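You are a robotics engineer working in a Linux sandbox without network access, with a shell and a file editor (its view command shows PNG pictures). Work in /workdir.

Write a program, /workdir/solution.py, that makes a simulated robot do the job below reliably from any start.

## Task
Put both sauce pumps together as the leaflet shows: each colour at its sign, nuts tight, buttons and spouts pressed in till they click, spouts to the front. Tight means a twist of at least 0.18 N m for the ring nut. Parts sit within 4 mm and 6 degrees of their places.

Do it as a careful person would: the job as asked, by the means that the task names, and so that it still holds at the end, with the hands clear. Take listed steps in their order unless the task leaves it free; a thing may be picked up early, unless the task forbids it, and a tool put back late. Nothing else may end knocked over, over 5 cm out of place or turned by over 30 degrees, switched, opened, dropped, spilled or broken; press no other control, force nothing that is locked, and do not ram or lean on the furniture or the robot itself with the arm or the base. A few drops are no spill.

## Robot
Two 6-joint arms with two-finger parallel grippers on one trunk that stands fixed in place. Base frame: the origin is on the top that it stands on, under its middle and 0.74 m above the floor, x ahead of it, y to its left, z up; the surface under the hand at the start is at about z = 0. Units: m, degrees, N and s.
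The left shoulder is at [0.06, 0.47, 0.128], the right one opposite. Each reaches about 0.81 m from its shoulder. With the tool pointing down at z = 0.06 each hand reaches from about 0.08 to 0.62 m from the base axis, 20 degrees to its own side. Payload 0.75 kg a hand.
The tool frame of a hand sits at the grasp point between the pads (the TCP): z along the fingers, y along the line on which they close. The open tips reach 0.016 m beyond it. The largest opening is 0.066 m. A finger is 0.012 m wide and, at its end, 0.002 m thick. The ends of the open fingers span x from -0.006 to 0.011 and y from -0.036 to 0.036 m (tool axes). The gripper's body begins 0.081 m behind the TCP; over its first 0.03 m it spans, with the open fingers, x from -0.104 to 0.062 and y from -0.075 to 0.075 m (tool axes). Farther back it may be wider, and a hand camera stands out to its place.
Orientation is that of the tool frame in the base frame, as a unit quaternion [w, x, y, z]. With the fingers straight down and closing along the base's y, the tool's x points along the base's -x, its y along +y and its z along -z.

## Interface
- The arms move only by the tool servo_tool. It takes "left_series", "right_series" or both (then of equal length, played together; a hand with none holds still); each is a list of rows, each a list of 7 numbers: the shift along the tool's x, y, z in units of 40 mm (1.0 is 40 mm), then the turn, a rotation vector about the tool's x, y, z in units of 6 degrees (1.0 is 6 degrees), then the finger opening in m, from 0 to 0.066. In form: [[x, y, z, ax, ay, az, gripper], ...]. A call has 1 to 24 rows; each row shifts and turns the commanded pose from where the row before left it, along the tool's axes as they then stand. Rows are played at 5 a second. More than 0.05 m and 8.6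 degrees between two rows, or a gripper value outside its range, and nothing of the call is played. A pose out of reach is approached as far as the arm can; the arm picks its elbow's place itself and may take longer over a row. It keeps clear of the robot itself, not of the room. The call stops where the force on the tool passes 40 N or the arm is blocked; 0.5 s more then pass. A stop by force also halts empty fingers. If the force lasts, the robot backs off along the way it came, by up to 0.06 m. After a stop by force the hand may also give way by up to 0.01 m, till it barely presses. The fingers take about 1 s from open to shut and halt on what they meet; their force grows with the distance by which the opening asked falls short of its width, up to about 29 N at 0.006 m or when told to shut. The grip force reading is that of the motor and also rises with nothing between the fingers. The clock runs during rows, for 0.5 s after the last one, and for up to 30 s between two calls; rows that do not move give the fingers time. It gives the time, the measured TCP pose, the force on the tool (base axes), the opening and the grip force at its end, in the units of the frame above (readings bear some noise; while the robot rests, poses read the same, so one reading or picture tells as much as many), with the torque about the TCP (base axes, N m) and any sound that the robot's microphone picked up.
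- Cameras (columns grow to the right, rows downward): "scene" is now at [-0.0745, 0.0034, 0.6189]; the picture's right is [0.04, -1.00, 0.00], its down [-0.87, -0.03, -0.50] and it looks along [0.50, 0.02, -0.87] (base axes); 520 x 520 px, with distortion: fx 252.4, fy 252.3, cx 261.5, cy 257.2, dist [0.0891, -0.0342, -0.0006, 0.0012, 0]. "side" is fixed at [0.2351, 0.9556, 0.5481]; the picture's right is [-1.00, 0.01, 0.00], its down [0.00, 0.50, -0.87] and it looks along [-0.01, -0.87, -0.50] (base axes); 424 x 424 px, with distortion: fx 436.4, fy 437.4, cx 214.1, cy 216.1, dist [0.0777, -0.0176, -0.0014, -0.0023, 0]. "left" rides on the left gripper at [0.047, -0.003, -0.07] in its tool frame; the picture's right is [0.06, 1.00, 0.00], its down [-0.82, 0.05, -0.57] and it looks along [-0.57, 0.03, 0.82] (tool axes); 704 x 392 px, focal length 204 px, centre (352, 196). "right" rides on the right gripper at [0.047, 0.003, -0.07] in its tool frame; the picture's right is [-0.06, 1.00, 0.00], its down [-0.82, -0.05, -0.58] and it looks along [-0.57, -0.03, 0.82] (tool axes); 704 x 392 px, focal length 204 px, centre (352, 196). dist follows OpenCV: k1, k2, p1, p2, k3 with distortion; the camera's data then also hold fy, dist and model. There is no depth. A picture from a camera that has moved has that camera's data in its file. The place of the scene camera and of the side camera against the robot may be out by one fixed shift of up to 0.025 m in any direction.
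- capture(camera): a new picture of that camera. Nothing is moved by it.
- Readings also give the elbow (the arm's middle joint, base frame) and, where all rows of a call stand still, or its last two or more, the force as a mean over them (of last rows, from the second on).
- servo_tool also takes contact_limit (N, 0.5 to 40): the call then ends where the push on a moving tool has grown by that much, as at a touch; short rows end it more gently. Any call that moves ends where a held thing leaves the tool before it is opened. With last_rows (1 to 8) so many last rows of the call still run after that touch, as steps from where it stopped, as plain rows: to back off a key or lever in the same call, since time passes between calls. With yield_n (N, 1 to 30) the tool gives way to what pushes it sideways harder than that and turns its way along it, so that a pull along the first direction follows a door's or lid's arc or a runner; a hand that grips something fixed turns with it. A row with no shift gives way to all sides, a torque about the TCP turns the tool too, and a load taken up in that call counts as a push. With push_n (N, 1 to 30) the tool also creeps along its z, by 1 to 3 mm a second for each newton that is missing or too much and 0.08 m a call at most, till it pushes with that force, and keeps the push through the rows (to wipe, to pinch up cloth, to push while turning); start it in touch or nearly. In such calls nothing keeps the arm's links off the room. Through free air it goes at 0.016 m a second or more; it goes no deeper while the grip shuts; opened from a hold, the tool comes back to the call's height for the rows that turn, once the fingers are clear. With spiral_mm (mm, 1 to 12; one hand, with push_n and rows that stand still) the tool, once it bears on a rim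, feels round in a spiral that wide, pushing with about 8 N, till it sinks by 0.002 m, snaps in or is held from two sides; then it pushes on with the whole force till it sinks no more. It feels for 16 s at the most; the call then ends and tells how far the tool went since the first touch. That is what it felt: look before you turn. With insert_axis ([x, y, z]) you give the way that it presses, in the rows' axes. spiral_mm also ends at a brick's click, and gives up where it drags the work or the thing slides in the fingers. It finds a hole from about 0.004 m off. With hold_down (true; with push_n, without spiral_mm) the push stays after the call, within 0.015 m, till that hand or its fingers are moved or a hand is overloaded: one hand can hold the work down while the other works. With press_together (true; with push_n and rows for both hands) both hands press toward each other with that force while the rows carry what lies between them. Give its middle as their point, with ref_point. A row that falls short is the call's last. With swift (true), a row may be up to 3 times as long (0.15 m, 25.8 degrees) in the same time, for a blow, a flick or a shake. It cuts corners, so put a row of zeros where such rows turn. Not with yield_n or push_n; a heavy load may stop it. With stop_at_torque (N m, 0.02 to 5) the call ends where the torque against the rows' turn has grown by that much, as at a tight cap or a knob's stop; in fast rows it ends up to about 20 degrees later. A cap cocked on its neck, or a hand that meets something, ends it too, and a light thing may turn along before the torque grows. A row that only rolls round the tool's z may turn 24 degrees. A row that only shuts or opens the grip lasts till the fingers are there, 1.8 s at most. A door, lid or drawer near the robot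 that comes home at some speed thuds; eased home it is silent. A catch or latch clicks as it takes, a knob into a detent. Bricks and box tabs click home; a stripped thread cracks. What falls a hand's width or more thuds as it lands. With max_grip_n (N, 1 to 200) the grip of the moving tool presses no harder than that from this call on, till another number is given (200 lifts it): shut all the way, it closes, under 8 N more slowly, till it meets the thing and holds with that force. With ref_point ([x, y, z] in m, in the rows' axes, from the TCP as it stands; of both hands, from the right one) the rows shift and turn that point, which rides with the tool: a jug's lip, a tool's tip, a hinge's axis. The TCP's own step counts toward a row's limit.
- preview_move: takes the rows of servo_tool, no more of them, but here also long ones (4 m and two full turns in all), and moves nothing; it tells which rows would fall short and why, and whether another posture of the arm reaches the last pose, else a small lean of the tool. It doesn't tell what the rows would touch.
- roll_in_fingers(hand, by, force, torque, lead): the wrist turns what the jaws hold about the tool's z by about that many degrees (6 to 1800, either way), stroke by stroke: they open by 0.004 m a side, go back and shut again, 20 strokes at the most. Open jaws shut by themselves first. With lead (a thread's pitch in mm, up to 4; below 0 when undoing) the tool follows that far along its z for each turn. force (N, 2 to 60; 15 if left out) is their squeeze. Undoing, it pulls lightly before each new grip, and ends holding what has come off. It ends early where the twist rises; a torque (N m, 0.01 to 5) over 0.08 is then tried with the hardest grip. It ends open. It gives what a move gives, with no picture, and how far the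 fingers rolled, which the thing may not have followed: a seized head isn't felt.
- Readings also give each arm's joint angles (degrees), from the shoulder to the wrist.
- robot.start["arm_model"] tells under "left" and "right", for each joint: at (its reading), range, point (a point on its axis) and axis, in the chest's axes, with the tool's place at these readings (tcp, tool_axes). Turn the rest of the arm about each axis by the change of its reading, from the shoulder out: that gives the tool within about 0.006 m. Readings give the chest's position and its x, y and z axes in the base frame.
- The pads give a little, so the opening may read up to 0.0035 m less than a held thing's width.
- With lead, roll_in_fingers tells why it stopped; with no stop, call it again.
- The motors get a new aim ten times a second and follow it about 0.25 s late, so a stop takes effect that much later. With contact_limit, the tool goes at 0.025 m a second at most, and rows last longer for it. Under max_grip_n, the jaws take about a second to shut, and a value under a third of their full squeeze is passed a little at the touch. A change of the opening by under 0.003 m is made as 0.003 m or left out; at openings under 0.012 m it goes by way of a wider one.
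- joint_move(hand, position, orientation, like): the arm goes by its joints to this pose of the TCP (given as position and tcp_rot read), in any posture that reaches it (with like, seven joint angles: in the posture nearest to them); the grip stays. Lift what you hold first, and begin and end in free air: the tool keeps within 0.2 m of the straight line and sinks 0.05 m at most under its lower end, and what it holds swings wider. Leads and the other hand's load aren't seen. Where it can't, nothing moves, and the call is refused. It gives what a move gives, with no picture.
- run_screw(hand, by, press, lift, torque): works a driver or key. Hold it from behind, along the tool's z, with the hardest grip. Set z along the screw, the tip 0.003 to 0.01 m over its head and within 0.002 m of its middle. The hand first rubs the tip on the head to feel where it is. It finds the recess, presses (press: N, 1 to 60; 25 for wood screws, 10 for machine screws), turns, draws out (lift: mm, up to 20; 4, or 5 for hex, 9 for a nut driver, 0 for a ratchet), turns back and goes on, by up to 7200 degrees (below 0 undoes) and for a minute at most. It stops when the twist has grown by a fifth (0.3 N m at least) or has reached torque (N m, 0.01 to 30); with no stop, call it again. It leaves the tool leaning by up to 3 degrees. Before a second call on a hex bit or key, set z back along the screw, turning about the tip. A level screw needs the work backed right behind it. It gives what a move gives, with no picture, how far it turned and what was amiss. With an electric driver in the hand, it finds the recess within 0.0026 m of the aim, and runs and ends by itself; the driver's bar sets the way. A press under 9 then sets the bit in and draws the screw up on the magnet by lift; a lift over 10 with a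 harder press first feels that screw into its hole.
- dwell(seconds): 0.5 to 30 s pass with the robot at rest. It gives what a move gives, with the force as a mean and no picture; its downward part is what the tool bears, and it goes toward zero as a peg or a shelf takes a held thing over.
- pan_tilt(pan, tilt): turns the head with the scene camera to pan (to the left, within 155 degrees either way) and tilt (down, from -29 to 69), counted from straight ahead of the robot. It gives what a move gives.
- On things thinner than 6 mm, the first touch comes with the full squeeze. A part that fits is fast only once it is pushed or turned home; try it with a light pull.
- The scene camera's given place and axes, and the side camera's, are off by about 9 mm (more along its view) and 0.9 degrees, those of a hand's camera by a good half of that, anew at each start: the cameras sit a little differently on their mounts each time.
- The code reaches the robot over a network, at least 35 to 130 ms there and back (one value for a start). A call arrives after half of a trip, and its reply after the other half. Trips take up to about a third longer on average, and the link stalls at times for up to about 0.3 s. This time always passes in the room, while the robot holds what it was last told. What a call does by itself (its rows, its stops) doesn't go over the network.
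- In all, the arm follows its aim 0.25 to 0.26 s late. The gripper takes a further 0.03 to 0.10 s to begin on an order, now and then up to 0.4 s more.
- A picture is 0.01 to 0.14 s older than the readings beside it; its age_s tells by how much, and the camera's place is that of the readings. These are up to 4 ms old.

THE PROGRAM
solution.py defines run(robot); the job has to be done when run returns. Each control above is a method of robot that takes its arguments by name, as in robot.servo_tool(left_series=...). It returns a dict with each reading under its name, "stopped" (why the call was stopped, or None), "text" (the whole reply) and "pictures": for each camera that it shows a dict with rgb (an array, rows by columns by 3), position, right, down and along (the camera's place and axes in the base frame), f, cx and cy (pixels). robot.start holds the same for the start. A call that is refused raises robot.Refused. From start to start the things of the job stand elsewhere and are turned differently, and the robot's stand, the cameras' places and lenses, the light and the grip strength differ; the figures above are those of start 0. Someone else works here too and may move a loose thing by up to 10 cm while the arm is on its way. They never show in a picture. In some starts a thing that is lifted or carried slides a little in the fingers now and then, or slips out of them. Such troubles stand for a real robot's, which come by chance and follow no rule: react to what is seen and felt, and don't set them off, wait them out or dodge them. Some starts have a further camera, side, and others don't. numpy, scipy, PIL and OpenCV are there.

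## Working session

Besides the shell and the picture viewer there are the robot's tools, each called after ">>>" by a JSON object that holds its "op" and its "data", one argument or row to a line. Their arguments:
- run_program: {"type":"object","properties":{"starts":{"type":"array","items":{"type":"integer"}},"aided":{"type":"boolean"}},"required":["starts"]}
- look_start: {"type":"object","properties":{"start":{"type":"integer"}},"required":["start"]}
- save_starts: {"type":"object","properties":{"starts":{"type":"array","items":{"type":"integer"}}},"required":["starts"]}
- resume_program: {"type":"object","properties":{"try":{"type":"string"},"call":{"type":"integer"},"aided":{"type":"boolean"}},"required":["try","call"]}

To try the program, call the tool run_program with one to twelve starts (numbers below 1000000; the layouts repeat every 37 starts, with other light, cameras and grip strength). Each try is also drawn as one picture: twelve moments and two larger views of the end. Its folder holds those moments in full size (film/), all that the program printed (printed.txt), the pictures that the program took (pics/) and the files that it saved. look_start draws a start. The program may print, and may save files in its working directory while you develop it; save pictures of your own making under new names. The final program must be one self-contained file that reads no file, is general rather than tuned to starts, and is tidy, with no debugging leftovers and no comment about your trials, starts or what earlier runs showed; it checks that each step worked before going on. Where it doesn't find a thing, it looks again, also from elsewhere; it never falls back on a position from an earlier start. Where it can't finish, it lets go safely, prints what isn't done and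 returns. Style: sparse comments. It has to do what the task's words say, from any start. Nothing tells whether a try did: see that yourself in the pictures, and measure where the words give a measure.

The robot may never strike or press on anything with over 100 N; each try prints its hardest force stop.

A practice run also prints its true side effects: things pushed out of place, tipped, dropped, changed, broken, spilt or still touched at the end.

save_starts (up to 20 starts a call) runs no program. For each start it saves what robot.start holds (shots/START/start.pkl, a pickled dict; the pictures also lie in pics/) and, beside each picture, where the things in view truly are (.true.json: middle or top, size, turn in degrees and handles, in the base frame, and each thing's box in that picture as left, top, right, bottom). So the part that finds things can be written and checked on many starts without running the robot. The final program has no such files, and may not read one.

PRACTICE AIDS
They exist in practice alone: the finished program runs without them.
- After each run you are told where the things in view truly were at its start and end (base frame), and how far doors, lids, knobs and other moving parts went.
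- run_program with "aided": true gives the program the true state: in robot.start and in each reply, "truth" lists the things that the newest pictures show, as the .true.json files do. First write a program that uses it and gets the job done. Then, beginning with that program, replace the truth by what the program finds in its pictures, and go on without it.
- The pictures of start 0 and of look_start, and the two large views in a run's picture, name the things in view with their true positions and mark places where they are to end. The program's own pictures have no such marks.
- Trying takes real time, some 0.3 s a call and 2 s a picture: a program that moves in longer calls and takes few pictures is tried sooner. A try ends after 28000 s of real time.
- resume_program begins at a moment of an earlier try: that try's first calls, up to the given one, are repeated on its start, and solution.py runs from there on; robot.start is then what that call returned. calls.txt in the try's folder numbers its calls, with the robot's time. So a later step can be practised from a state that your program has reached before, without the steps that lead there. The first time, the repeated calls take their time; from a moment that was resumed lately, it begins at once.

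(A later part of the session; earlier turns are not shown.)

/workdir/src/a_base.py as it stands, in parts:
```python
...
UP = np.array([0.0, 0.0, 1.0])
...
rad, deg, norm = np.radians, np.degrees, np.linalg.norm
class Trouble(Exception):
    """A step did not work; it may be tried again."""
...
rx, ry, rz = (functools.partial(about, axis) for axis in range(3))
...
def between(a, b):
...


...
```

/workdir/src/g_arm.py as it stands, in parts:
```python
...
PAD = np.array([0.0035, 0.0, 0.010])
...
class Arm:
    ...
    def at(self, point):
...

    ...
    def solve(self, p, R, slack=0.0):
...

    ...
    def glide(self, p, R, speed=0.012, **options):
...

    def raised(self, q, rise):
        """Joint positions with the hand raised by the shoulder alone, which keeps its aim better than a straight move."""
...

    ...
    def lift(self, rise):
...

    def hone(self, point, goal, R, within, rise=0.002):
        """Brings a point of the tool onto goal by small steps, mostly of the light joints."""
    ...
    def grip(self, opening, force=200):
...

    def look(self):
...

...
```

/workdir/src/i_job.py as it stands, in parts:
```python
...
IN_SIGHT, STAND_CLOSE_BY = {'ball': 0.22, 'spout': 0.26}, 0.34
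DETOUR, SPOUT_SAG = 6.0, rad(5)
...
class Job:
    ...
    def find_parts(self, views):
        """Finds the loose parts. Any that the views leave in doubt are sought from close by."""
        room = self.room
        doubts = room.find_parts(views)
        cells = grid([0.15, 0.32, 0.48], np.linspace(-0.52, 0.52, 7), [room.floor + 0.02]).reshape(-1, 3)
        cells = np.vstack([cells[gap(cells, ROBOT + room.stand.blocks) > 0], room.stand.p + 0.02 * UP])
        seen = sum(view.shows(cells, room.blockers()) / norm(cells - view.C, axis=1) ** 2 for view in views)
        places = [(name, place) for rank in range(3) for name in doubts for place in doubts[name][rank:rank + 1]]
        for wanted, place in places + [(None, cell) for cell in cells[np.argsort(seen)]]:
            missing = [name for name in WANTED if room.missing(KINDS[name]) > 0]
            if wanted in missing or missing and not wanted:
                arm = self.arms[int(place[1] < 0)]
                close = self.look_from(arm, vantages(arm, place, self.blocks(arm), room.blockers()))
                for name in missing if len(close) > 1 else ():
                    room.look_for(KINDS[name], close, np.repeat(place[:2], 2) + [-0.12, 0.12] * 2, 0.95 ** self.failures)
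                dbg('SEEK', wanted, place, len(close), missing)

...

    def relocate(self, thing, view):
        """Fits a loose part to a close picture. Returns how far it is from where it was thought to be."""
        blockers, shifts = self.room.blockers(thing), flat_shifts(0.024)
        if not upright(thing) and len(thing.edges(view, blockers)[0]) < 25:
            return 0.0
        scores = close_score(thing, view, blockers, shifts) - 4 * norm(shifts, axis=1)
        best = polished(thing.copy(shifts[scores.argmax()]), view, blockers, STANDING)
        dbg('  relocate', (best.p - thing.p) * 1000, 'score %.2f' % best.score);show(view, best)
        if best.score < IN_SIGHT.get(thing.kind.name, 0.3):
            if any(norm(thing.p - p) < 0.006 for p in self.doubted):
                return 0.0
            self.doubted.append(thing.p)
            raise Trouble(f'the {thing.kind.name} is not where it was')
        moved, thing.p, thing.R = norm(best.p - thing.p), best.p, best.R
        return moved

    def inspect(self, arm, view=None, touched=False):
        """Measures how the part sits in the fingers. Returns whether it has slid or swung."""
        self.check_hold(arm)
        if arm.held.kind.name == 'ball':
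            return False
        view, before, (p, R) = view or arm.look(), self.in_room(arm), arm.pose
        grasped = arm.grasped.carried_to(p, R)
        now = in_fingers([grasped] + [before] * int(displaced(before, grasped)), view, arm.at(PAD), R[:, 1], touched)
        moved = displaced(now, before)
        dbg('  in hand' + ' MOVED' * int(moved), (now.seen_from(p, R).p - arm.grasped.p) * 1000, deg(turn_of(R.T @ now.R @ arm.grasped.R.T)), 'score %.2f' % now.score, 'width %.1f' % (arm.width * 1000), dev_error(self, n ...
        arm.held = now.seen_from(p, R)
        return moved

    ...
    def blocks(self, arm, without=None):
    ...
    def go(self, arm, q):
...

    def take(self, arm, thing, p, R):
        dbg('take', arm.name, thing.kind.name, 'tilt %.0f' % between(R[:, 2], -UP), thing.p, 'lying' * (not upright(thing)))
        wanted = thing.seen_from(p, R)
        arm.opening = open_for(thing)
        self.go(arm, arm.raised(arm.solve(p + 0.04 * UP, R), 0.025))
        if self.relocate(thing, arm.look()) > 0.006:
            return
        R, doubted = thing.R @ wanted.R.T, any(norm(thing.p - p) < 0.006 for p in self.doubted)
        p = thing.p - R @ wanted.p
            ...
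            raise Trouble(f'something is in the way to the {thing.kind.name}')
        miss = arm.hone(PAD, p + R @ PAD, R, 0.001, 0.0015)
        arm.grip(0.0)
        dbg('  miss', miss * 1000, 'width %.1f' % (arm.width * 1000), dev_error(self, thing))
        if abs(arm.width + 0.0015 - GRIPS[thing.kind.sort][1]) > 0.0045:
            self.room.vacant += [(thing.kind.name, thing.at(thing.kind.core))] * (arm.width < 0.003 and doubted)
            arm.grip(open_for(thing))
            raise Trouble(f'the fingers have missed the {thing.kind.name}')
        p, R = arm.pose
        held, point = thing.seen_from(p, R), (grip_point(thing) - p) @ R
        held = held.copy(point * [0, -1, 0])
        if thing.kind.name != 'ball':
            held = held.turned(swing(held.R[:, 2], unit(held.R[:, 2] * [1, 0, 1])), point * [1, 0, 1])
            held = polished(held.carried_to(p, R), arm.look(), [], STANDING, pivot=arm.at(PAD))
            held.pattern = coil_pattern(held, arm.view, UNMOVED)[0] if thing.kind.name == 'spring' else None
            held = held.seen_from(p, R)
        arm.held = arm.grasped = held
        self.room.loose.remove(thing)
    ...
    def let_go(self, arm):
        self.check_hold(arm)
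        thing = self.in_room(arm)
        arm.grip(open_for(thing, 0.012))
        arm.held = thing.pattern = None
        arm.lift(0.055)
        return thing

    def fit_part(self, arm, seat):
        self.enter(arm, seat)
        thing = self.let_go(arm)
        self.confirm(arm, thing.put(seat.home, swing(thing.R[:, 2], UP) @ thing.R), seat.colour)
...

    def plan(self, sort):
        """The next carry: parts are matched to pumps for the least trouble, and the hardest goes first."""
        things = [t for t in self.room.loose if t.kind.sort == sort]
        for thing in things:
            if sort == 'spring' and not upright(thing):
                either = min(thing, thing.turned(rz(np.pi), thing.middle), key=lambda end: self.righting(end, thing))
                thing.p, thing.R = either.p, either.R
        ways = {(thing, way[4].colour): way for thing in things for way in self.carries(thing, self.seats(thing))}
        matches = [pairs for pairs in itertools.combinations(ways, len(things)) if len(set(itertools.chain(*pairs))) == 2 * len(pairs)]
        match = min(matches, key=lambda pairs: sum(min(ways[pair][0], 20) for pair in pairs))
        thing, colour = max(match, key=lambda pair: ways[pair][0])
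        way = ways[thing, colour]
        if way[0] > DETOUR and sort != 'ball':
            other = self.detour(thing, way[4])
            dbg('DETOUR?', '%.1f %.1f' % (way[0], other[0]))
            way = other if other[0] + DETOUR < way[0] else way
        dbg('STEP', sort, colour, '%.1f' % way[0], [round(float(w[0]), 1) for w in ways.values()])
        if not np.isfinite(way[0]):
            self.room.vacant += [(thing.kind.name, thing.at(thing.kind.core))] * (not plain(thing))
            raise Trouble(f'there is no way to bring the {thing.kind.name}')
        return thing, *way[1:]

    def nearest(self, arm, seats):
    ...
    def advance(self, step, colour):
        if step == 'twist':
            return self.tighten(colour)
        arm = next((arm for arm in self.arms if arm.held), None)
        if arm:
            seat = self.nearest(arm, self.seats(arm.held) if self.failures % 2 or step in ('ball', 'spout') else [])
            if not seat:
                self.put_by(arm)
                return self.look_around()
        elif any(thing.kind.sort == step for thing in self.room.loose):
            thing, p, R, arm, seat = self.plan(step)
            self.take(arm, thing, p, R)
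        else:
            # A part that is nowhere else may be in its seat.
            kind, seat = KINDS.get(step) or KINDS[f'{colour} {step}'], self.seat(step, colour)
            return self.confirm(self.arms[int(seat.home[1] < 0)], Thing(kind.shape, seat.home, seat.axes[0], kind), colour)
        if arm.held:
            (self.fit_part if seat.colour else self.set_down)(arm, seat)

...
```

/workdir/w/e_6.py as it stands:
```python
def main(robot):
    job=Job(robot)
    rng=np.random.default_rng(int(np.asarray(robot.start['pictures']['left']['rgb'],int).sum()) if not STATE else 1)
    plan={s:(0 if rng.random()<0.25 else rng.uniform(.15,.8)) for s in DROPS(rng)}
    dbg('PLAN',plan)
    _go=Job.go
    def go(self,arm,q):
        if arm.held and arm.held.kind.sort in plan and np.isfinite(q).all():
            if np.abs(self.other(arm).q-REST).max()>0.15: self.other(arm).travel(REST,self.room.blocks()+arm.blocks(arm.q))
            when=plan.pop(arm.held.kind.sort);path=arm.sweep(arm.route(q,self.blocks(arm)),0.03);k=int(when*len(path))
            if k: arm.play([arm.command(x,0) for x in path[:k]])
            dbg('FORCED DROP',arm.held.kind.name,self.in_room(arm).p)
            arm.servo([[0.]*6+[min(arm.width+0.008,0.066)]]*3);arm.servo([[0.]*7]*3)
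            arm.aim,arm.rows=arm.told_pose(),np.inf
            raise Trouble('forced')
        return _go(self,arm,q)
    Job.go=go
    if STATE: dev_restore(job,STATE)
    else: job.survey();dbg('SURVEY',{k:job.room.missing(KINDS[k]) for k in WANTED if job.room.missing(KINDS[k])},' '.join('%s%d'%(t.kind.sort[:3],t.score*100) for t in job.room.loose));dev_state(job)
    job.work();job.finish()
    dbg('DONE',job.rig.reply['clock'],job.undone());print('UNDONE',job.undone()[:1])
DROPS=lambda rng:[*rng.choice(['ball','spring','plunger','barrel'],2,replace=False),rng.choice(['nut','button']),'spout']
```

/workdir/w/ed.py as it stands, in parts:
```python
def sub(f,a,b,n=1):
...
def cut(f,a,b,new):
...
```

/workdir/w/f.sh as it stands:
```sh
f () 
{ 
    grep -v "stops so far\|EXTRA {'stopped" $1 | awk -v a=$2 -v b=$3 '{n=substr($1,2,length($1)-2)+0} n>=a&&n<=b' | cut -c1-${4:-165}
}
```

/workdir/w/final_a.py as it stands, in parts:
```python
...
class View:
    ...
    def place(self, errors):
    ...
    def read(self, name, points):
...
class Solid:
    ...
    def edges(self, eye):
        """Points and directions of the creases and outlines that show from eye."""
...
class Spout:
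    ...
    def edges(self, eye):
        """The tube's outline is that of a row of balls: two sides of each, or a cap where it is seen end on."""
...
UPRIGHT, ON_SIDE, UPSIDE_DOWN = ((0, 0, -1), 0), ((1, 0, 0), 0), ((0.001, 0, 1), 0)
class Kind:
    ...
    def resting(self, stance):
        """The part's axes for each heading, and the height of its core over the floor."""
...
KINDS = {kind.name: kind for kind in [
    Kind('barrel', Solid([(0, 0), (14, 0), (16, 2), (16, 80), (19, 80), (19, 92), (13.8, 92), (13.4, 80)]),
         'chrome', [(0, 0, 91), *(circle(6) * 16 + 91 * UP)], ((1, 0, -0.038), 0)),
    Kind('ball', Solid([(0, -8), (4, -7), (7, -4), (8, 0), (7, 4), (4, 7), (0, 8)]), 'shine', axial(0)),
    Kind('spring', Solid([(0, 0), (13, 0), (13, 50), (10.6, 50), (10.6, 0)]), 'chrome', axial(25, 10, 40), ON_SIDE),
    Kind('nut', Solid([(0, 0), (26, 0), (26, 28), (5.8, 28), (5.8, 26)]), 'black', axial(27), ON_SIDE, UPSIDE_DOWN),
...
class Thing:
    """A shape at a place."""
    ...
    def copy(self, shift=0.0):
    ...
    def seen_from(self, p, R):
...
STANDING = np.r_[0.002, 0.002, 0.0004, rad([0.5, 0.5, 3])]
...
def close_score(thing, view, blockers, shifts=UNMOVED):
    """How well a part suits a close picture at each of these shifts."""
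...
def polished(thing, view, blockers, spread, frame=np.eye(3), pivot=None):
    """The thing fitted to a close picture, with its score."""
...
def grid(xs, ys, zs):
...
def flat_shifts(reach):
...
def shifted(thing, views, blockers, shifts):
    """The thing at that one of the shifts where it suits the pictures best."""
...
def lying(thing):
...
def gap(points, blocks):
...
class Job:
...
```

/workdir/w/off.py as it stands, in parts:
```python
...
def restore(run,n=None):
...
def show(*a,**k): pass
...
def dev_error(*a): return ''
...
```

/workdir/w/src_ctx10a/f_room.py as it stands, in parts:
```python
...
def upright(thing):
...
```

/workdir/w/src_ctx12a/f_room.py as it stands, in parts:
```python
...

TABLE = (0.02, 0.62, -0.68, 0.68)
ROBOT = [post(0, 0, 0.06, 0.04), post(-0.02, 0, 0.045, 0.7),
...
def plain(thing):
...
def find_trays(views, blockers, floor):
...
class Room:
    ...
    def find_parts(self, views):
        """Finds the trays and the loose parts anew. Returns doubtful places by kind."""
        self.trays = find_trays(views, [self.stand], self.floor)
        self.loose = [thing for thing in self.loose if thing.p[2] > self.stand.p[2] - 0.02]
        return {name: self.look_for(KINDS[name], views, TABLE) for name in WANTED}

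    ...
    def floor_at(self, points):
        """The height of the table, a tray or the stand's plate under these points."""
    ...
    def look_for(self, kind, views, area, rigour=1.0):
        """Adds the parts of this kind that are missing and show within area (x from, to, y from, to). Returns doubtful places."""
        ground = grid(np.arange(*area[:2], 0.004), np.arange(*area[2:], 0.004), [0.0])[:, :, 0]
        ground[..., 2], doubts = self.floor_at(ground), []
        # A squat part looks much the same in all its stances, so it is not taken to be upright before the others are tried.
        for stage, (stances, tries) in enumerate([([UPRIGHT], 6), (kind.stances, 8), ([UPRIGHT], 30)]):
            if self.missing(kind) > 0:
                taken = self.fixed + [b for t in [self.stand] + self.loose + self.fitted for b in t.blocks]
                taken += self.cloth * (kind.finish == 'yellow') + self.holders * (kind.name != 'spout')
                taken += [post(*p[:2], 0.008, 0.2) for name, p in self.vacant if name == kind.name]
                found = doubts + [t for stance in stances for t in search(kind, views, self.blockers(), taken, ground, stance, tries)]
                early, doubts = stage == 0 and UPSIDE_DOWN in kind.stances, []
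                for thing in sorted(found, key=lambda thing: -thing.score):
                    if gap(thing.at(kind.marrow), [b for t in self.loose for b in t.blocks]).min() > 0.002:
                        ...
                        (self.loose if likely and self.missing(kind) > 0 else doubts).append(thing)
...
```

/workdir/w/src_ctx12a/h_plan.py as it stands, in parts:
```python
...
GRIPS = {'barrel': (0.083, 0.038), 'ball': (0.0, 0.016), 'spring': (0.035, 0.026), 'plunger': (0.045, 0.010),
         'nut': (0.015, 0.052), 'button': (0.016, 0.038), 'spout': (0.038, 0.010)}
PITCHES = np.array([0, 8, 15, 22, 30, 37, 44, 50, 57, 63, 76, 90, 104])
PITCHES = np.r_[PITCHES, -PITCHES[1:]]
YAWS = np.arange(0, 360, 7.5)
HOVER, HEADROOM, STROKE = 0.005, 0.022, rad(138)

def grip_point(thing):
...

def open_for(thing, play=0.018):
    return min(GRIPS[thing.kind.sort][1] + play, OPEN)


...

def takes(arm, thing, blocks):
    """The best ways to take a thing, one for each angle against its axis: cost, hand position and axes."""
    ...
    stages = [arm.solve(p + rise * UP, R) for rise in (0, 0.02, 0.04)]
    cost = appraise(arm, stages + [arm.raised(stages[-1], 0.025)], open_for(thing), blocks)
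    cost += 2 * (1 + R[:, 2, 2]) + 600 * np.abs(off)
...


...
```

```bash
cd /workdir; python3 - <<'X'
exec(open('/workdir/w/ed.py').read())
sub('h_plan.py',"76, 90, 104])","76, 90, 104, 118, 132, 146])")
sub('h_plan.py','''def open_for(thing, play=0.018):''','''def open_for(thing, play=PLAY):''')
sub('h_plan.py',"HOVER, HEADROOM, STROKE = 0.005, 0.022, rad(138)","HOVER, HEADROOM, PLAY, STROKE = 0.005, 0.022, 0.018, rad(138)")
sub('h_plan.py',"def takes(arm, thing, blocks):","def takes(arm, thing, blocks, play=PLAY):")
sub('h_plan.py',"0.025)], open_for(thing), blocks)","0.025)], open_for(thing, play), blocks)")
sub('f_room.py',"""        self.trays = find_trays(views, [self.stand], self.floor)
        self.loose = [thing for thing in self.loose if thing.p[2] > self.stand.p[2] - 0.02]
""","""        self.trays, self.loose = find_trays(views, [self.stand], self.floor), []
""")
f='i_job.py'
sub(f,"""                for name in missing if len(close) > 1 else ():
                    room.look_for(KINDS[name], close, np.repeat(place[:2], 2) + [-0.12, 0.12] * 2, 0.95 ** self.failures)
""","""                area = np.clip(place[:2, None] + [-0.12, 0.12], TABLE[:, :1], TABLE[:, 1:])
                for name in missing if len(close) > 1 else ():
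                    room.look_for(KINDS[name], close, area, 0.95 ** self.failures)
""")
sub('f_room.py',"TABLE = (0.02, 0.62, -0.68, 0.68)","TABLE = np.array([(0.02, 0.62), (-0.68, 0.68)])")
sub('f_room.py','''and show within area (x from, to, y from, to). Returns doubtful places."""
        ground = grid(np.arange(*area[:2], 0.004), np.arange(*area[2:], 0.004), [0.0])[:, :, 0]''','''and show within area (spans of x and y). Returns doubtful places."""
        ground = grid(*(np.arange(*span, 0.004) for span in area), [0.0])[:, :, 0]''')
sub(f,"""    def relocate(self, thing, view):
        \"\"\"Fits a loose part to a close picture. Returns how far it is from where it was thought to be.\"\"\"
        blockers, shifts = self.room.blockers(thing), flat_shifts(0.024)
""","""    def is_doubted(self, thing):
        return any(norm(thing.p - p) < 0.006 for p in self.doubted)

    def sighted(self, thing, view, reach):
        \"\"\"A loose part as a close picture shows it. If it does not show, that is believed once for each place.\"\"\"
        blockers, shifts = self.room.blockers(thing), flat_shifts(reach)
""")
cut(f,"        if not upright(thing) and len(thing.edges","    def inspect(",'''        if not upright(thing) and len(thing.edges(view, blockers)[0]) < 25:
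            return thing
        scores = close_score(thing, view, blockers, shifts) - 4 * norm(shifts, axis=1)
        best = polished(thing.copy(shifts[scores.argmax()]), view, blockers, STANDING)
        dbg('  relocate' if reach > 0.01 else '  check', thing.kind.sort, (best.p - thing.p) * 1000, 'score %.2f' % best.score);show(view, best)
        if best.score > IN_SIGHT.get(thing.kind.name, 0.3):
            return best
        if self.is_doubted(thing):
            return thing
        self.doubted.append(thing.p)
        raise Trouble(f'the {thing.kind.name} is not where it was')

    def relocate(self, thing, view):
        """Returns how far a loose part is from where it was thought to be."""
        best = self.sighted(thing, view, 0.024)
        moved, thing.p, thing.R = norm(best.p - thing.p), best.p, best.R
        return moved

''')
cut(f,"    def take(self, arm","        p, R = arm.pose\n        held, point",'''    def close_on(self, arm, thing, p, R, play=PLAY):
        """Shuts the fingers on a loose part. Returns False, with the hand still over it, if the part has shifted."""
        dbg('take', arm.name, thing.kind.name, 'tilt %.0f' % between(R[:, 2], -UP), thing.p, 'lying' * (not upright(thing)))
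        wanted = thing.seen_from(p, R)
        arm.opening = open_for(thing, play)
        self.go(arm, arm.raised(arm.solve(p + 0.04 * UP, R), 0.025))
        if self.relocate(thing, arm.look()) > 0.006:
            return False
        R = thing.R @ wanted.R.T
        p = thing.p - R @ wanted.p
        arm.glide(p + 0.04 * UP, R)
        arm.hone(PAD, p + R @ PAD + 0.04 * UP, R, 0.002, 0.005)
        self.sighted(thing, arm.look(), 0.003)
        if arm.glide(p + 0.003 * UP, R, 0.008):
            raise Trouble(f'something is in the way to the {thing.kind.name}')
        miss = arm.hone(PAD, p + R @ PAD, R, 0.001, 0.0015)
        arm.grip(0.0)
        dbg('  miss', miss * 1000, 'width %.1f' % (arm.width * 1000), dev_error(self, thing))
        if abs(arm.width + 0.0015 - GRIPS[thing.kind.sort][1]) > 0.0045:
            self.room.vacant += [(thing.kind.name, thing.at(thing.kind.core))] * (arm.width < 0.003 and self.is_doubted(thing))
            arm.grip(open_for(thing, play))
            raise Trouble(f'the fingers have missed the {thing.kind.name}')
        return True

    def square(self, arm, thing, p, R, angle):
        """Turns a lying part on the spot by shutting the fingers on it askew."""
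        if self.close_on(arm, thing, p, R, 2 * PLAY):
            arm.grip(open_for(thing, 2 * PLAY))
            arm.lift(0.06)
            turned = thing.turned(rz(angle), grip_point(thing))
            thing.p, thing.R = turned.p, turned.R
            self.relocate(thing, arm.look())

    def take(self, arm, thing, p, R):
        if not self.close_on(arm, thing, p, R):
            return
''')
sub(f,"""        arm.held = thing.pattern = None
        arm.lift(0.055)
""","""        arm.held = thing.pattern = None
        p, R = arm.pose
        if thing.kind.name == 'spout' and abs(R[:, 1] @ thing.R[:, 0]) > 0.5:
            # A finger is under the bend.
            arm.glide(p - 0.03 * R[:, 2], R)
        arm.lift(0.055)
""")
sub(f,"""    def plan(self, sort):
        \"\"\"The next carry: parts""",'''    def squaring(self, thing):
        """Arm, hand position, axes and angle for turning a lying part that is hard to get at as it lies, or None."""
        def room_for(part):
            return gap(part.at(part.shape.cloud) + 0.006 * UP, self.room.blocks(thing)).min()

        best, bar = None, min([np.inf] + [way[0] for arm in self.arms for way in takes(arm, thing, self.blocks(arm, thing))]) - DETOUR
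        for arm, angle in itertools.product(self.arms, rad([20, -20, 40, -40])):
            turned = thing.turned(rz(angle), grip_point(thing))
            if room_for(turned) > min(room_for(thing), 0.002) - 0.001:
                for cost, p, R in takes(arm, turned, self.blocks(arm), 2 * PLAY):
                    if cost + abs(angle) < bar:
                        best, bar = (arm, thing, p, R, angle), cost + abs(angle)
        return best

    def plan(self, sort):
        """The next carry, and its cost: parts''')
sub(f,"""        if not np.isfinite(way[0]):
            self.room.vacant += [(thing.kind.name, thing.at(thing.kind.core))] * (not plain(thing))
            raise Trouble(f'there is no way to bring the {thing.kind.name}')
        return thing, *way[1:]
""","""        return thing, *way
""")
sub(f,"""            thing, p, R, arm, seat = self.plan(step)
""","""            thing, cost, p, R, arm, seat = self.plan(step)
            if cost > 3 * DETOUR and lying(thing) and (squaring := self.squaring(thing)):
                return self.square(*squaring)
            if not np.isfinite(cost):
                self.room.vacant += [(thing.kind.name, thing.at(thing.kind.core))] * (not plain(thing))
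                raise Trouble(f'there is no way to bring the {thing.kind.name}')
""")
X
cat > w/t52.py <<'X'
# plannability of fallen parts over the table: run state name n
exec(open('w/off.py').read())
def dbg(*a): pass
job=restore(sys.argv[1],int(sys.argv[2]));rm=job.room;name=sys.argv[3];rng=np.random.default_rng(1)
t=[t for t in rm.loose if t.kind.name==name][0];rm.loose=[x for x in rm.loose if x is t or x.kind.sort!=t.kind.sort]
p0,R0=t.p.copy(),t.R.copy()
for n in range(int(sys.argv[4])):
    while True:
        st=[s for s in t.kind.stances if s[1]==0];Rs,h=t.kind.resting(st[rng.integers(len(st))]);R=Rs[rng.integers(len(Rs))]
        c=np.r_[rng.uniform([.12,-.45],[.52,.45]),0];c[2]=rm.floor_at(c)+h;t.p,t.R=c-R@t.kind.core,R
        if gap(t.at(t.shape.cloud)+.003*UP,rm.blocks(t)).min()>0 and c[2]<.1: break
    if n==0 and len(sys.argv)>5: t.p,t.R=p0,R0
    t0=time.time();th,cost,p,R,arm,seat=job.plan(t.kind.sort);t1=time.time()
    sq=job.squaring(t) if cost>18 and lying(t) else None
    print(t.middle,'yaw %.0f'%deg(np.arctan2(t.R[1,2],t.R[0,2])),'standgap %.3f'%gap(t.middle,rm.stand.blocks),'cost %.1f'%cost,sq and (sq[0].name,'angle %.0f tilt %.0f'%(deg(sq[4]),between(sq[3][:,2],-UP))),'%.1f+%.1f s'%(t1-t0,time.time()-t1),flush=True)
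X
export OMP_NUM_THREADS=1; python3 w/t52.py 035_start30 348 "red plunger" 30 1
```

```text
[ 0.52 -0.15  0.01] yaw 47 standgap 0.179 cost 9.2 None 4.0+0.0 s
[ 0.47 -0.1   0.01] yaw -48 standgap 0.117 cost inf None 3.2+0.1 s
[ 0.32 -0.41  0.02] yaw 144 standgap 0.315 cost 9.3 None 7.2+0.0 s
[ 0.18 -0.2   0.01] yaw 156 standgap 0.086 cost 8.0 None 4.6+0.0 s
[0.51 0.39 0.01] yaw -96 standgap 0.379 cost inf None 3.0+0.1 s
[0.18 0.4  0.01] yaw -108 standgap 0.362 cost inf None 3.1+0.1 s
[0.15 0.13 0.01] yaw 144 standgap 0.100 cost 2.9 None 7.0+0.0 s
[0.4  0.1  0.01] yaw 180 standgap 0.090 cost 7.8 None 5.9+0.0 s
[0.44 0.09 0.01] yaw 156 standgap 0.117 cost 7.8 None 5.3+0.0 s
[0.3  0.22 0.02] yaw -156 standgap 0.161 cost 3.0 None 7.0+0.0 s
[0.15 0.29 0.01] yaw 180 standgap 0.257 cost 3.3 None 6.6+0.0 s
[ 0.46 -0.27  0.02] yaw 24 standgap 0.212 cost 10.1 None 4.6+0.0 s
[ 0.43 -0.3   0.02] yaw -120 standgap 0.229 cost 8.2 None 6.3+0.0 s
[0.44 0.33 0.02] yaw 168 standgap 0.294 cost 4.5 None 4.9+0.0 s
[0.1  0.12 0.01] yaw -144 standgap 0.098 cost 7.7 None 5.7+0.0 s
[0.41 0.33 0.02] yaw 96 standgap 0.281 cost 2.9 None 6.9+0.0 s
[0.23 0.12 0.01] yaw -12 standgap 0.078 cost 8.9 None 5.0+0.0 s
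[0.44 0.44 0.01] yaw 96 standgap 0.401 cost 2.8 None 7.7+0.0 s
[0.31 0.1  0.01] yaw 48 standgap 0.045 cost 8.6 None 5.2+0.0 s
[0.41 0.36 0.02] yaw -48 standgap 0.311 cost 3.3 None 6.4+0.0 s
[0.48 0.35 0.02] yaw 0 standgap 0.326 cost 7.8 None 4.7+0.0 s
[0.19 0.28 0.01] yaw -132 standgap 0.243 cost 2.8 None 7.0+0.0 s
[ 0.3  -0.16  0.01] yaw 12 standgap 0.064 cost inf ('right', 'angle -40 tilt 23') 3.0+0.1 s
[ 0.11 -0.24  0.01] yaw -120 standgap 0.107 cost 8.1 None 5.3+0.0 s
[0.14 0.11 0.01] yaw -168 standgap 0.090 cost 9.0 None 7.7+0.0 s
[0.36 0.26 0.02] yaw -132 standgap 0.204 cost 7.8 None 5.8+0.0 s
[ 0.33 -0.25  0.02] yaw 96 standgap 0.158 cost 4.9 None 1.6+0.0 s
[ 0.51 -0.21  0.01] yaw 120 standgap 0.198 cost 7.8 None 5.3+0.0 s
[ 0.17 -0.2   0.01] yaw 48 standgap 0.080 cost 8.5 None 4.3+0.0 s
[ 0.41 -0.02  0.01] yaw 36 standgap 0.064 cost inf None 3.1+0.1 s
```

```bash
cd /workdir; export OMP_NUM_THREADS=1; cat > w/t53.py <<'X'
# graspability of fallen parts near the stand: run state name n
exec(open('w/off.py').read())
def dbg(*a): pass
job=restore(sys.argv[1],int(sys.argv[2]));rm=job.room;rng=np.random.default_rng(1)
loose0=list(rm.loose)
for name in sys.argv[4:]:
  kind=KINDS[name];t=Thing(kind.shape,np.zeros(3),np.eye(3),kind);rm.loose=[x for x in loose0 if x.kind.sort!=kind.sort]+[t];res=[]
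  for n in range(int(sys.argv[3])):
    while True:
        st=[s for s in t.kind.stances if s[1]==0 and s is not UPSIDE_DOWN];Rs,h=t.kind.resting(st[rng.integers(len(st))]);R=Rs[rng.integers(len(Rs))]
        c=np.r_[rng.uniform([.15,-.36],[.48,.36]),0];c[2]=rm.floor_at(c)+h;t.p,t.R=c-R@t.kind.core,R
        if gap(t.at(t.shape.cloud)+.003*UP,rm.blocks(t)).min()>0 and c[2]<.1: break
    def ease(t2,play,without): return min([np.inf]+[w[0] for arm in job.arms for w in takes(arm,t2,job.blocks(arm,without),play)])
    def room_for(part): return gap(part.at(part.shape.cloud) + 0.006 * UP, rm.blocks(t)).min()
    row=[ease(t,PLAY,t),ease(t,.01,t)]
    if row[0]>15:
        for a,play in ((20,.036),(40,.036),(40,.056),(55,.056),(65,.056)):
            row.append(min([np.inf]+[ease(t2,play,None) for s in(1,-1) if room_for(t2:=t.turned(rz(s*rad(a)),grip_point(t)))>min(room_for(t),.002)-.001]))
        print(name,t.middle,'gap stand %.3f other %.3f'%(gap(t.middle,rm.stand.blocks),gap(t.middle,[b for x in rm.loose if x is not t for b in x.blocks]+rm.cloth)),np.array(row))
X
python3 w/t53.py 035_start30 348 60 "red plunger" spring spout barrel nut "red button"
```

```text
red plunger [ 0.44 -0.08  0.01] gap stand 0.088 other 0.058 [  inf   inf 23.03  5.69  6.98  4.62 10.3 ]
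red plunger [0.25 0.09 0.01] gap stand 0.051 other 0.142 [  inf   inf  1.89  5.8   1.76  4.9  10.25]
red plunger [ 0.3  -0.13  0.01] gap stand 0.033 other 0.075 [  inf   inf   inf  5.65 13.93  7.51   inf]
red plunger [0.16 0.09 0.01] gap stand 0.062 other 0.208 [ inf  inf 4.69 3.49 1.53 3.22 9.8 ]
red plunger [0.34 0.2  0.02] gap stand 0.147 other 0.031 [  inf   inf  3.32  4.13  3.61  5.99 11.91]
red plunger [ 0.39 -0.02  0.01] gap stand 0.049 other 0.084 [  inf   inf 14.17 15.37 13.45  8.87   inf]
red plunger [ 0.37 -0.03  0.01] gap stand 0.033 other 0.099 [inf inf inf inf inf inf inf]
red plunger [ 0.31 -0.14  0.01] gap stand 0.044 other 0.067 [  inf   inf   inf  5.14  3.35  4.48 10.21]
red plunger [0.36 0.03 0.01] gap stand 0.031 other 0.112 [inf inf inf inf inf inf inf]
red plunger [ 0.36 -0.07  0.01] gap stand 0.010 other 0.124 [inf inf inf inf inf inf inf]
spring [0.46 0.09 0.01] gap stand 0.133 other 0.052 [ inf  inf 4.   1.44 1.31 2.72 8.98]
spring [0.36 0.06 0.01] gap stand 0.038 other 0.114 [  inf 15.56   inf  4.04  4.31  4.55   inf]
spring [0.2  0.35 0.01] gap stand 0.309 other 0.063 [ inf 3.54 5.01 2.59 2.68 3.06 9.04]
spring [0.38 0.24 0.02] gap stand 0.189 other 0.042 [ inf  inf 0.93 0.91 0.74 2.71 8.95]
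spring [0.28 0.08 0.01] gap stand 0.032 other 0.132 [17.89  5.91  8.69  2.15  1.96  4.96   inf]
spring [ 0.42 -0.02  0.01] gap stand 0.076 other 0.056 [inf inf inf inf inf inf inf]
spring [0.21 0.08 0.01] gap stand 0.045 other 0.179 [ inf  inf  inf 2.11 2.11 3.61 9.78]
spring [ 0.28 -0.15  0.01] gap stand 0.055 other 0.045 [ inf  inf  inf  inf  inf 3.65 8.96]
spring [0.29 0.13 0.01] gap stand 0.082 other 0.088 [ inf 3.46 6.62 3.27 3.61 3.18 9.16]
spring [0.41 0.   0.01] gap stand 0.072 other 0.064 [  inf   inf   inf 24.43   inf   inf   inf]
spring [0.32 0.31 0.02] gap stand 0.252 other 0.024 [inf inf inf inf inf inf inf]
spout [0.22 0.09 0.01] gap stand 0.053 other 0.182 [ inf  inf 6.44  inf  inf  inf  inf]
spout [ 0.26 -0.15  0.01] gap stand 0.044 other 0.053 [inf inf inf inf inf inf inf]
spout [ 0.32 -0.14  0.01] gap stand 0.054 other 0.065 [inf inf inf inf inf inf inf]
spout [ 0.24 -0.15  0.01] gap stand 0.044 other 0.055 [inf inf inf inf inf inf inf]
spout [ 0.43 -0.05  0.01] gap stand 0.078 other 0.056 [  inf   inf   inf 15.2  15.59   inf   inf]
spout [0.22 0.11 0.01] gap stand 0.074 other 0.158 [ inf 7.24  inf  inf  inf  inf  inf]
spout [0.2  0.09 0.01] gap stand 0.056 other 0.188 [inf inf inf inf inf inf inf]
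spout [0.42 0.09 0.01] gap stand 0.100 other 0.075 [ inf  inf 5.29 3.55 3.56 2.92 7.66]
spout [ 0.43 -0.02  0.01] gap stand 0.090 other 0.042 [ inf  inf 5.42  inf  inf  inf  inf]
spout [ 0.44 -0.15  0.01] gap stand 0.111 other 0.048 [ inf  inf  inf  inf  inf  inf 6.17]
spout [0.43 0.1  0.01] gap stand 0.111 other 0.077 [ inf  inf 3.04 3.4  3.62 2.95 6.96]
spout [ 0.44 -0.04  0.01] gap stand 0.095 other 0.036 [inf inf inf inf inf inf inf]
barrel [0.37 0.09 0.02] gap stand 0.055 other 0.105 [ inf  inf 1.79 1.69 1.69  inf  inf]
barrel [0.4  0.24 0.02] gap stand 0.203 other 0.040 [inf inf inf inf inf inf inf]
barrel [0.4  0.3  0.02] gap stand 0.258 other 0.033 [ inf  inf 4.64 4.19 4.19  inf  inf]
barrel [ 0.42 -0.01  0.02] gap stand 0.075 other 0.058 [ inf  inf  inf 4.87 4.87  inf  inf]
barrel [0.41 0.02 0.02] gap stand 0.072 other 0.068 [ inf  inf  inf 5.43 5.43  inf  inf]
barrel [ 0.4  -0.05  0.02] gap stand 0.054 other 0.078 [inf inf inf inf inf inf inf]
barrel [0.34 0.09 0.02] gap stand 0.039 other 0.100 [ inf  inf 9.21 8.96 8.96  inf  inf]
barrel [ 0.18 -0.16  0.02] gap stand 0.044 other 0.088 [inf inf inf 5.8 5.8 inf inf]
barrel [0.22 0.11 0.02] gap stand 0.069 other 0.154 [ inf  inf 1.79 1.37 1.37  inf  inf]
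barrel [0.36 0.09 0.02] gap stand 0.050 other 0.106 [15.42 16.45  1.16  1.47  1.47   inf   inf]
barrel [0.35 0.1  0.02] gap stand 0.051 other 0.093 [ inf 9.58 1.42 1.33 1.33  inf  inf]
barrel [ 0.39 -0.09  0.02] gap stand 0.039 other 0.107 [ inf  inf  inf 7.99 7.99  inf  inf]
barrel [0.11 0.05 0.02] gap stand 0.035 other 0.264 [inf inf inf inf inf inf inf]
nut [0.3  0.23 0.03] gap stand 0.173 other 0.032 [ inf  inf  inf 2.71 2.71 0.71 0.27]
nut [ 0.19 -0.17  0.02] gap stand 0.055 other 0.150 [ inf  inf 3.7  3.04 3.04 0.91 0.51]
nut [ 0.28 -0.15  0.02] gap stand 0.052 other 0.143 [ inf  inf 2.74 1.78 1.78 0.77 0.47]
nut [ 0.34 -0.35  0.03] gap stand 0.263 other 0.042 [  inf 13.96  3.62  1.68  1.68  0.61  0.3 ]
nut [ 0.38 -0.06  0.02] gap stand 0.029 other 0.104 [ inf  inf  inf 6.95 6.95 2.04 1.34]
nut [ 0.41 -0.01  0.02] gap stand 0.068 other 0.066 [ inf  inf 5.06 3.81 3.81  inf  inf]
red button [0.33 0.32 0.03] gap stand 0.265 other 0.027 [ inf 8.4   inf 0.97 0.97 0.45 0.32]
red button [ 0.33 -0.22  0.02] gap stand 0.133 other 0.030 [ inf 4.71 3.3  1.12 1.12 0.86 0.77]
red button [0.46 0.04 0.02] gap stand 0.128 other 0.018 [ inf  inf  inf 1.67 1.67 0.96 0.9 ]
```

```bash
cd /workdir; python3 - <<'X'
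s=open('/workdir/w/e_6.py').read()
s=s.replace("    if STATE: dev_restore","""    _plan=Job.plan;seen=set()
    def planner(self,sort):
        out=_plan(self,sort)
        if lying(out[0]) and sort not in seen and out[1]<18:
            seen.add(sort);thing=out[0];best,bar=None,9
            for arm,angle in itertools.product(self.arms,rad([40,-40])):
                turned=thing.turned(rz(angle),grip_point(thing))
                if gap(turned.at(thing.shape.cloud)+0.006*UP,self.room.blocks(thing)).min()>0.001:
                    for cost,p,R in takes(arm,turned,self.blocks(arm),2*PLAY):
                        if cost<bar: best,bar=(arm,thing,p,R,angle),cost
            if best:
                dbg('FORCED SQUARE',bar);self.square(*best);dbg('SQUARED',dev_error(self,thing));out=_plan(self,sort)
        return out
    Job.plan=planner
    if STATE: dev_restore""")
s=s[:s.index('DROPS=lambda')]+"DROPS=lambda rng:[rng.choice(['spring','plunger','barrel']),'spout']\n"
open('/workdir/w/e_8.py','w').write(s)
X
bash w/build.sh w/e_8.py
```

```text
(no output)
```

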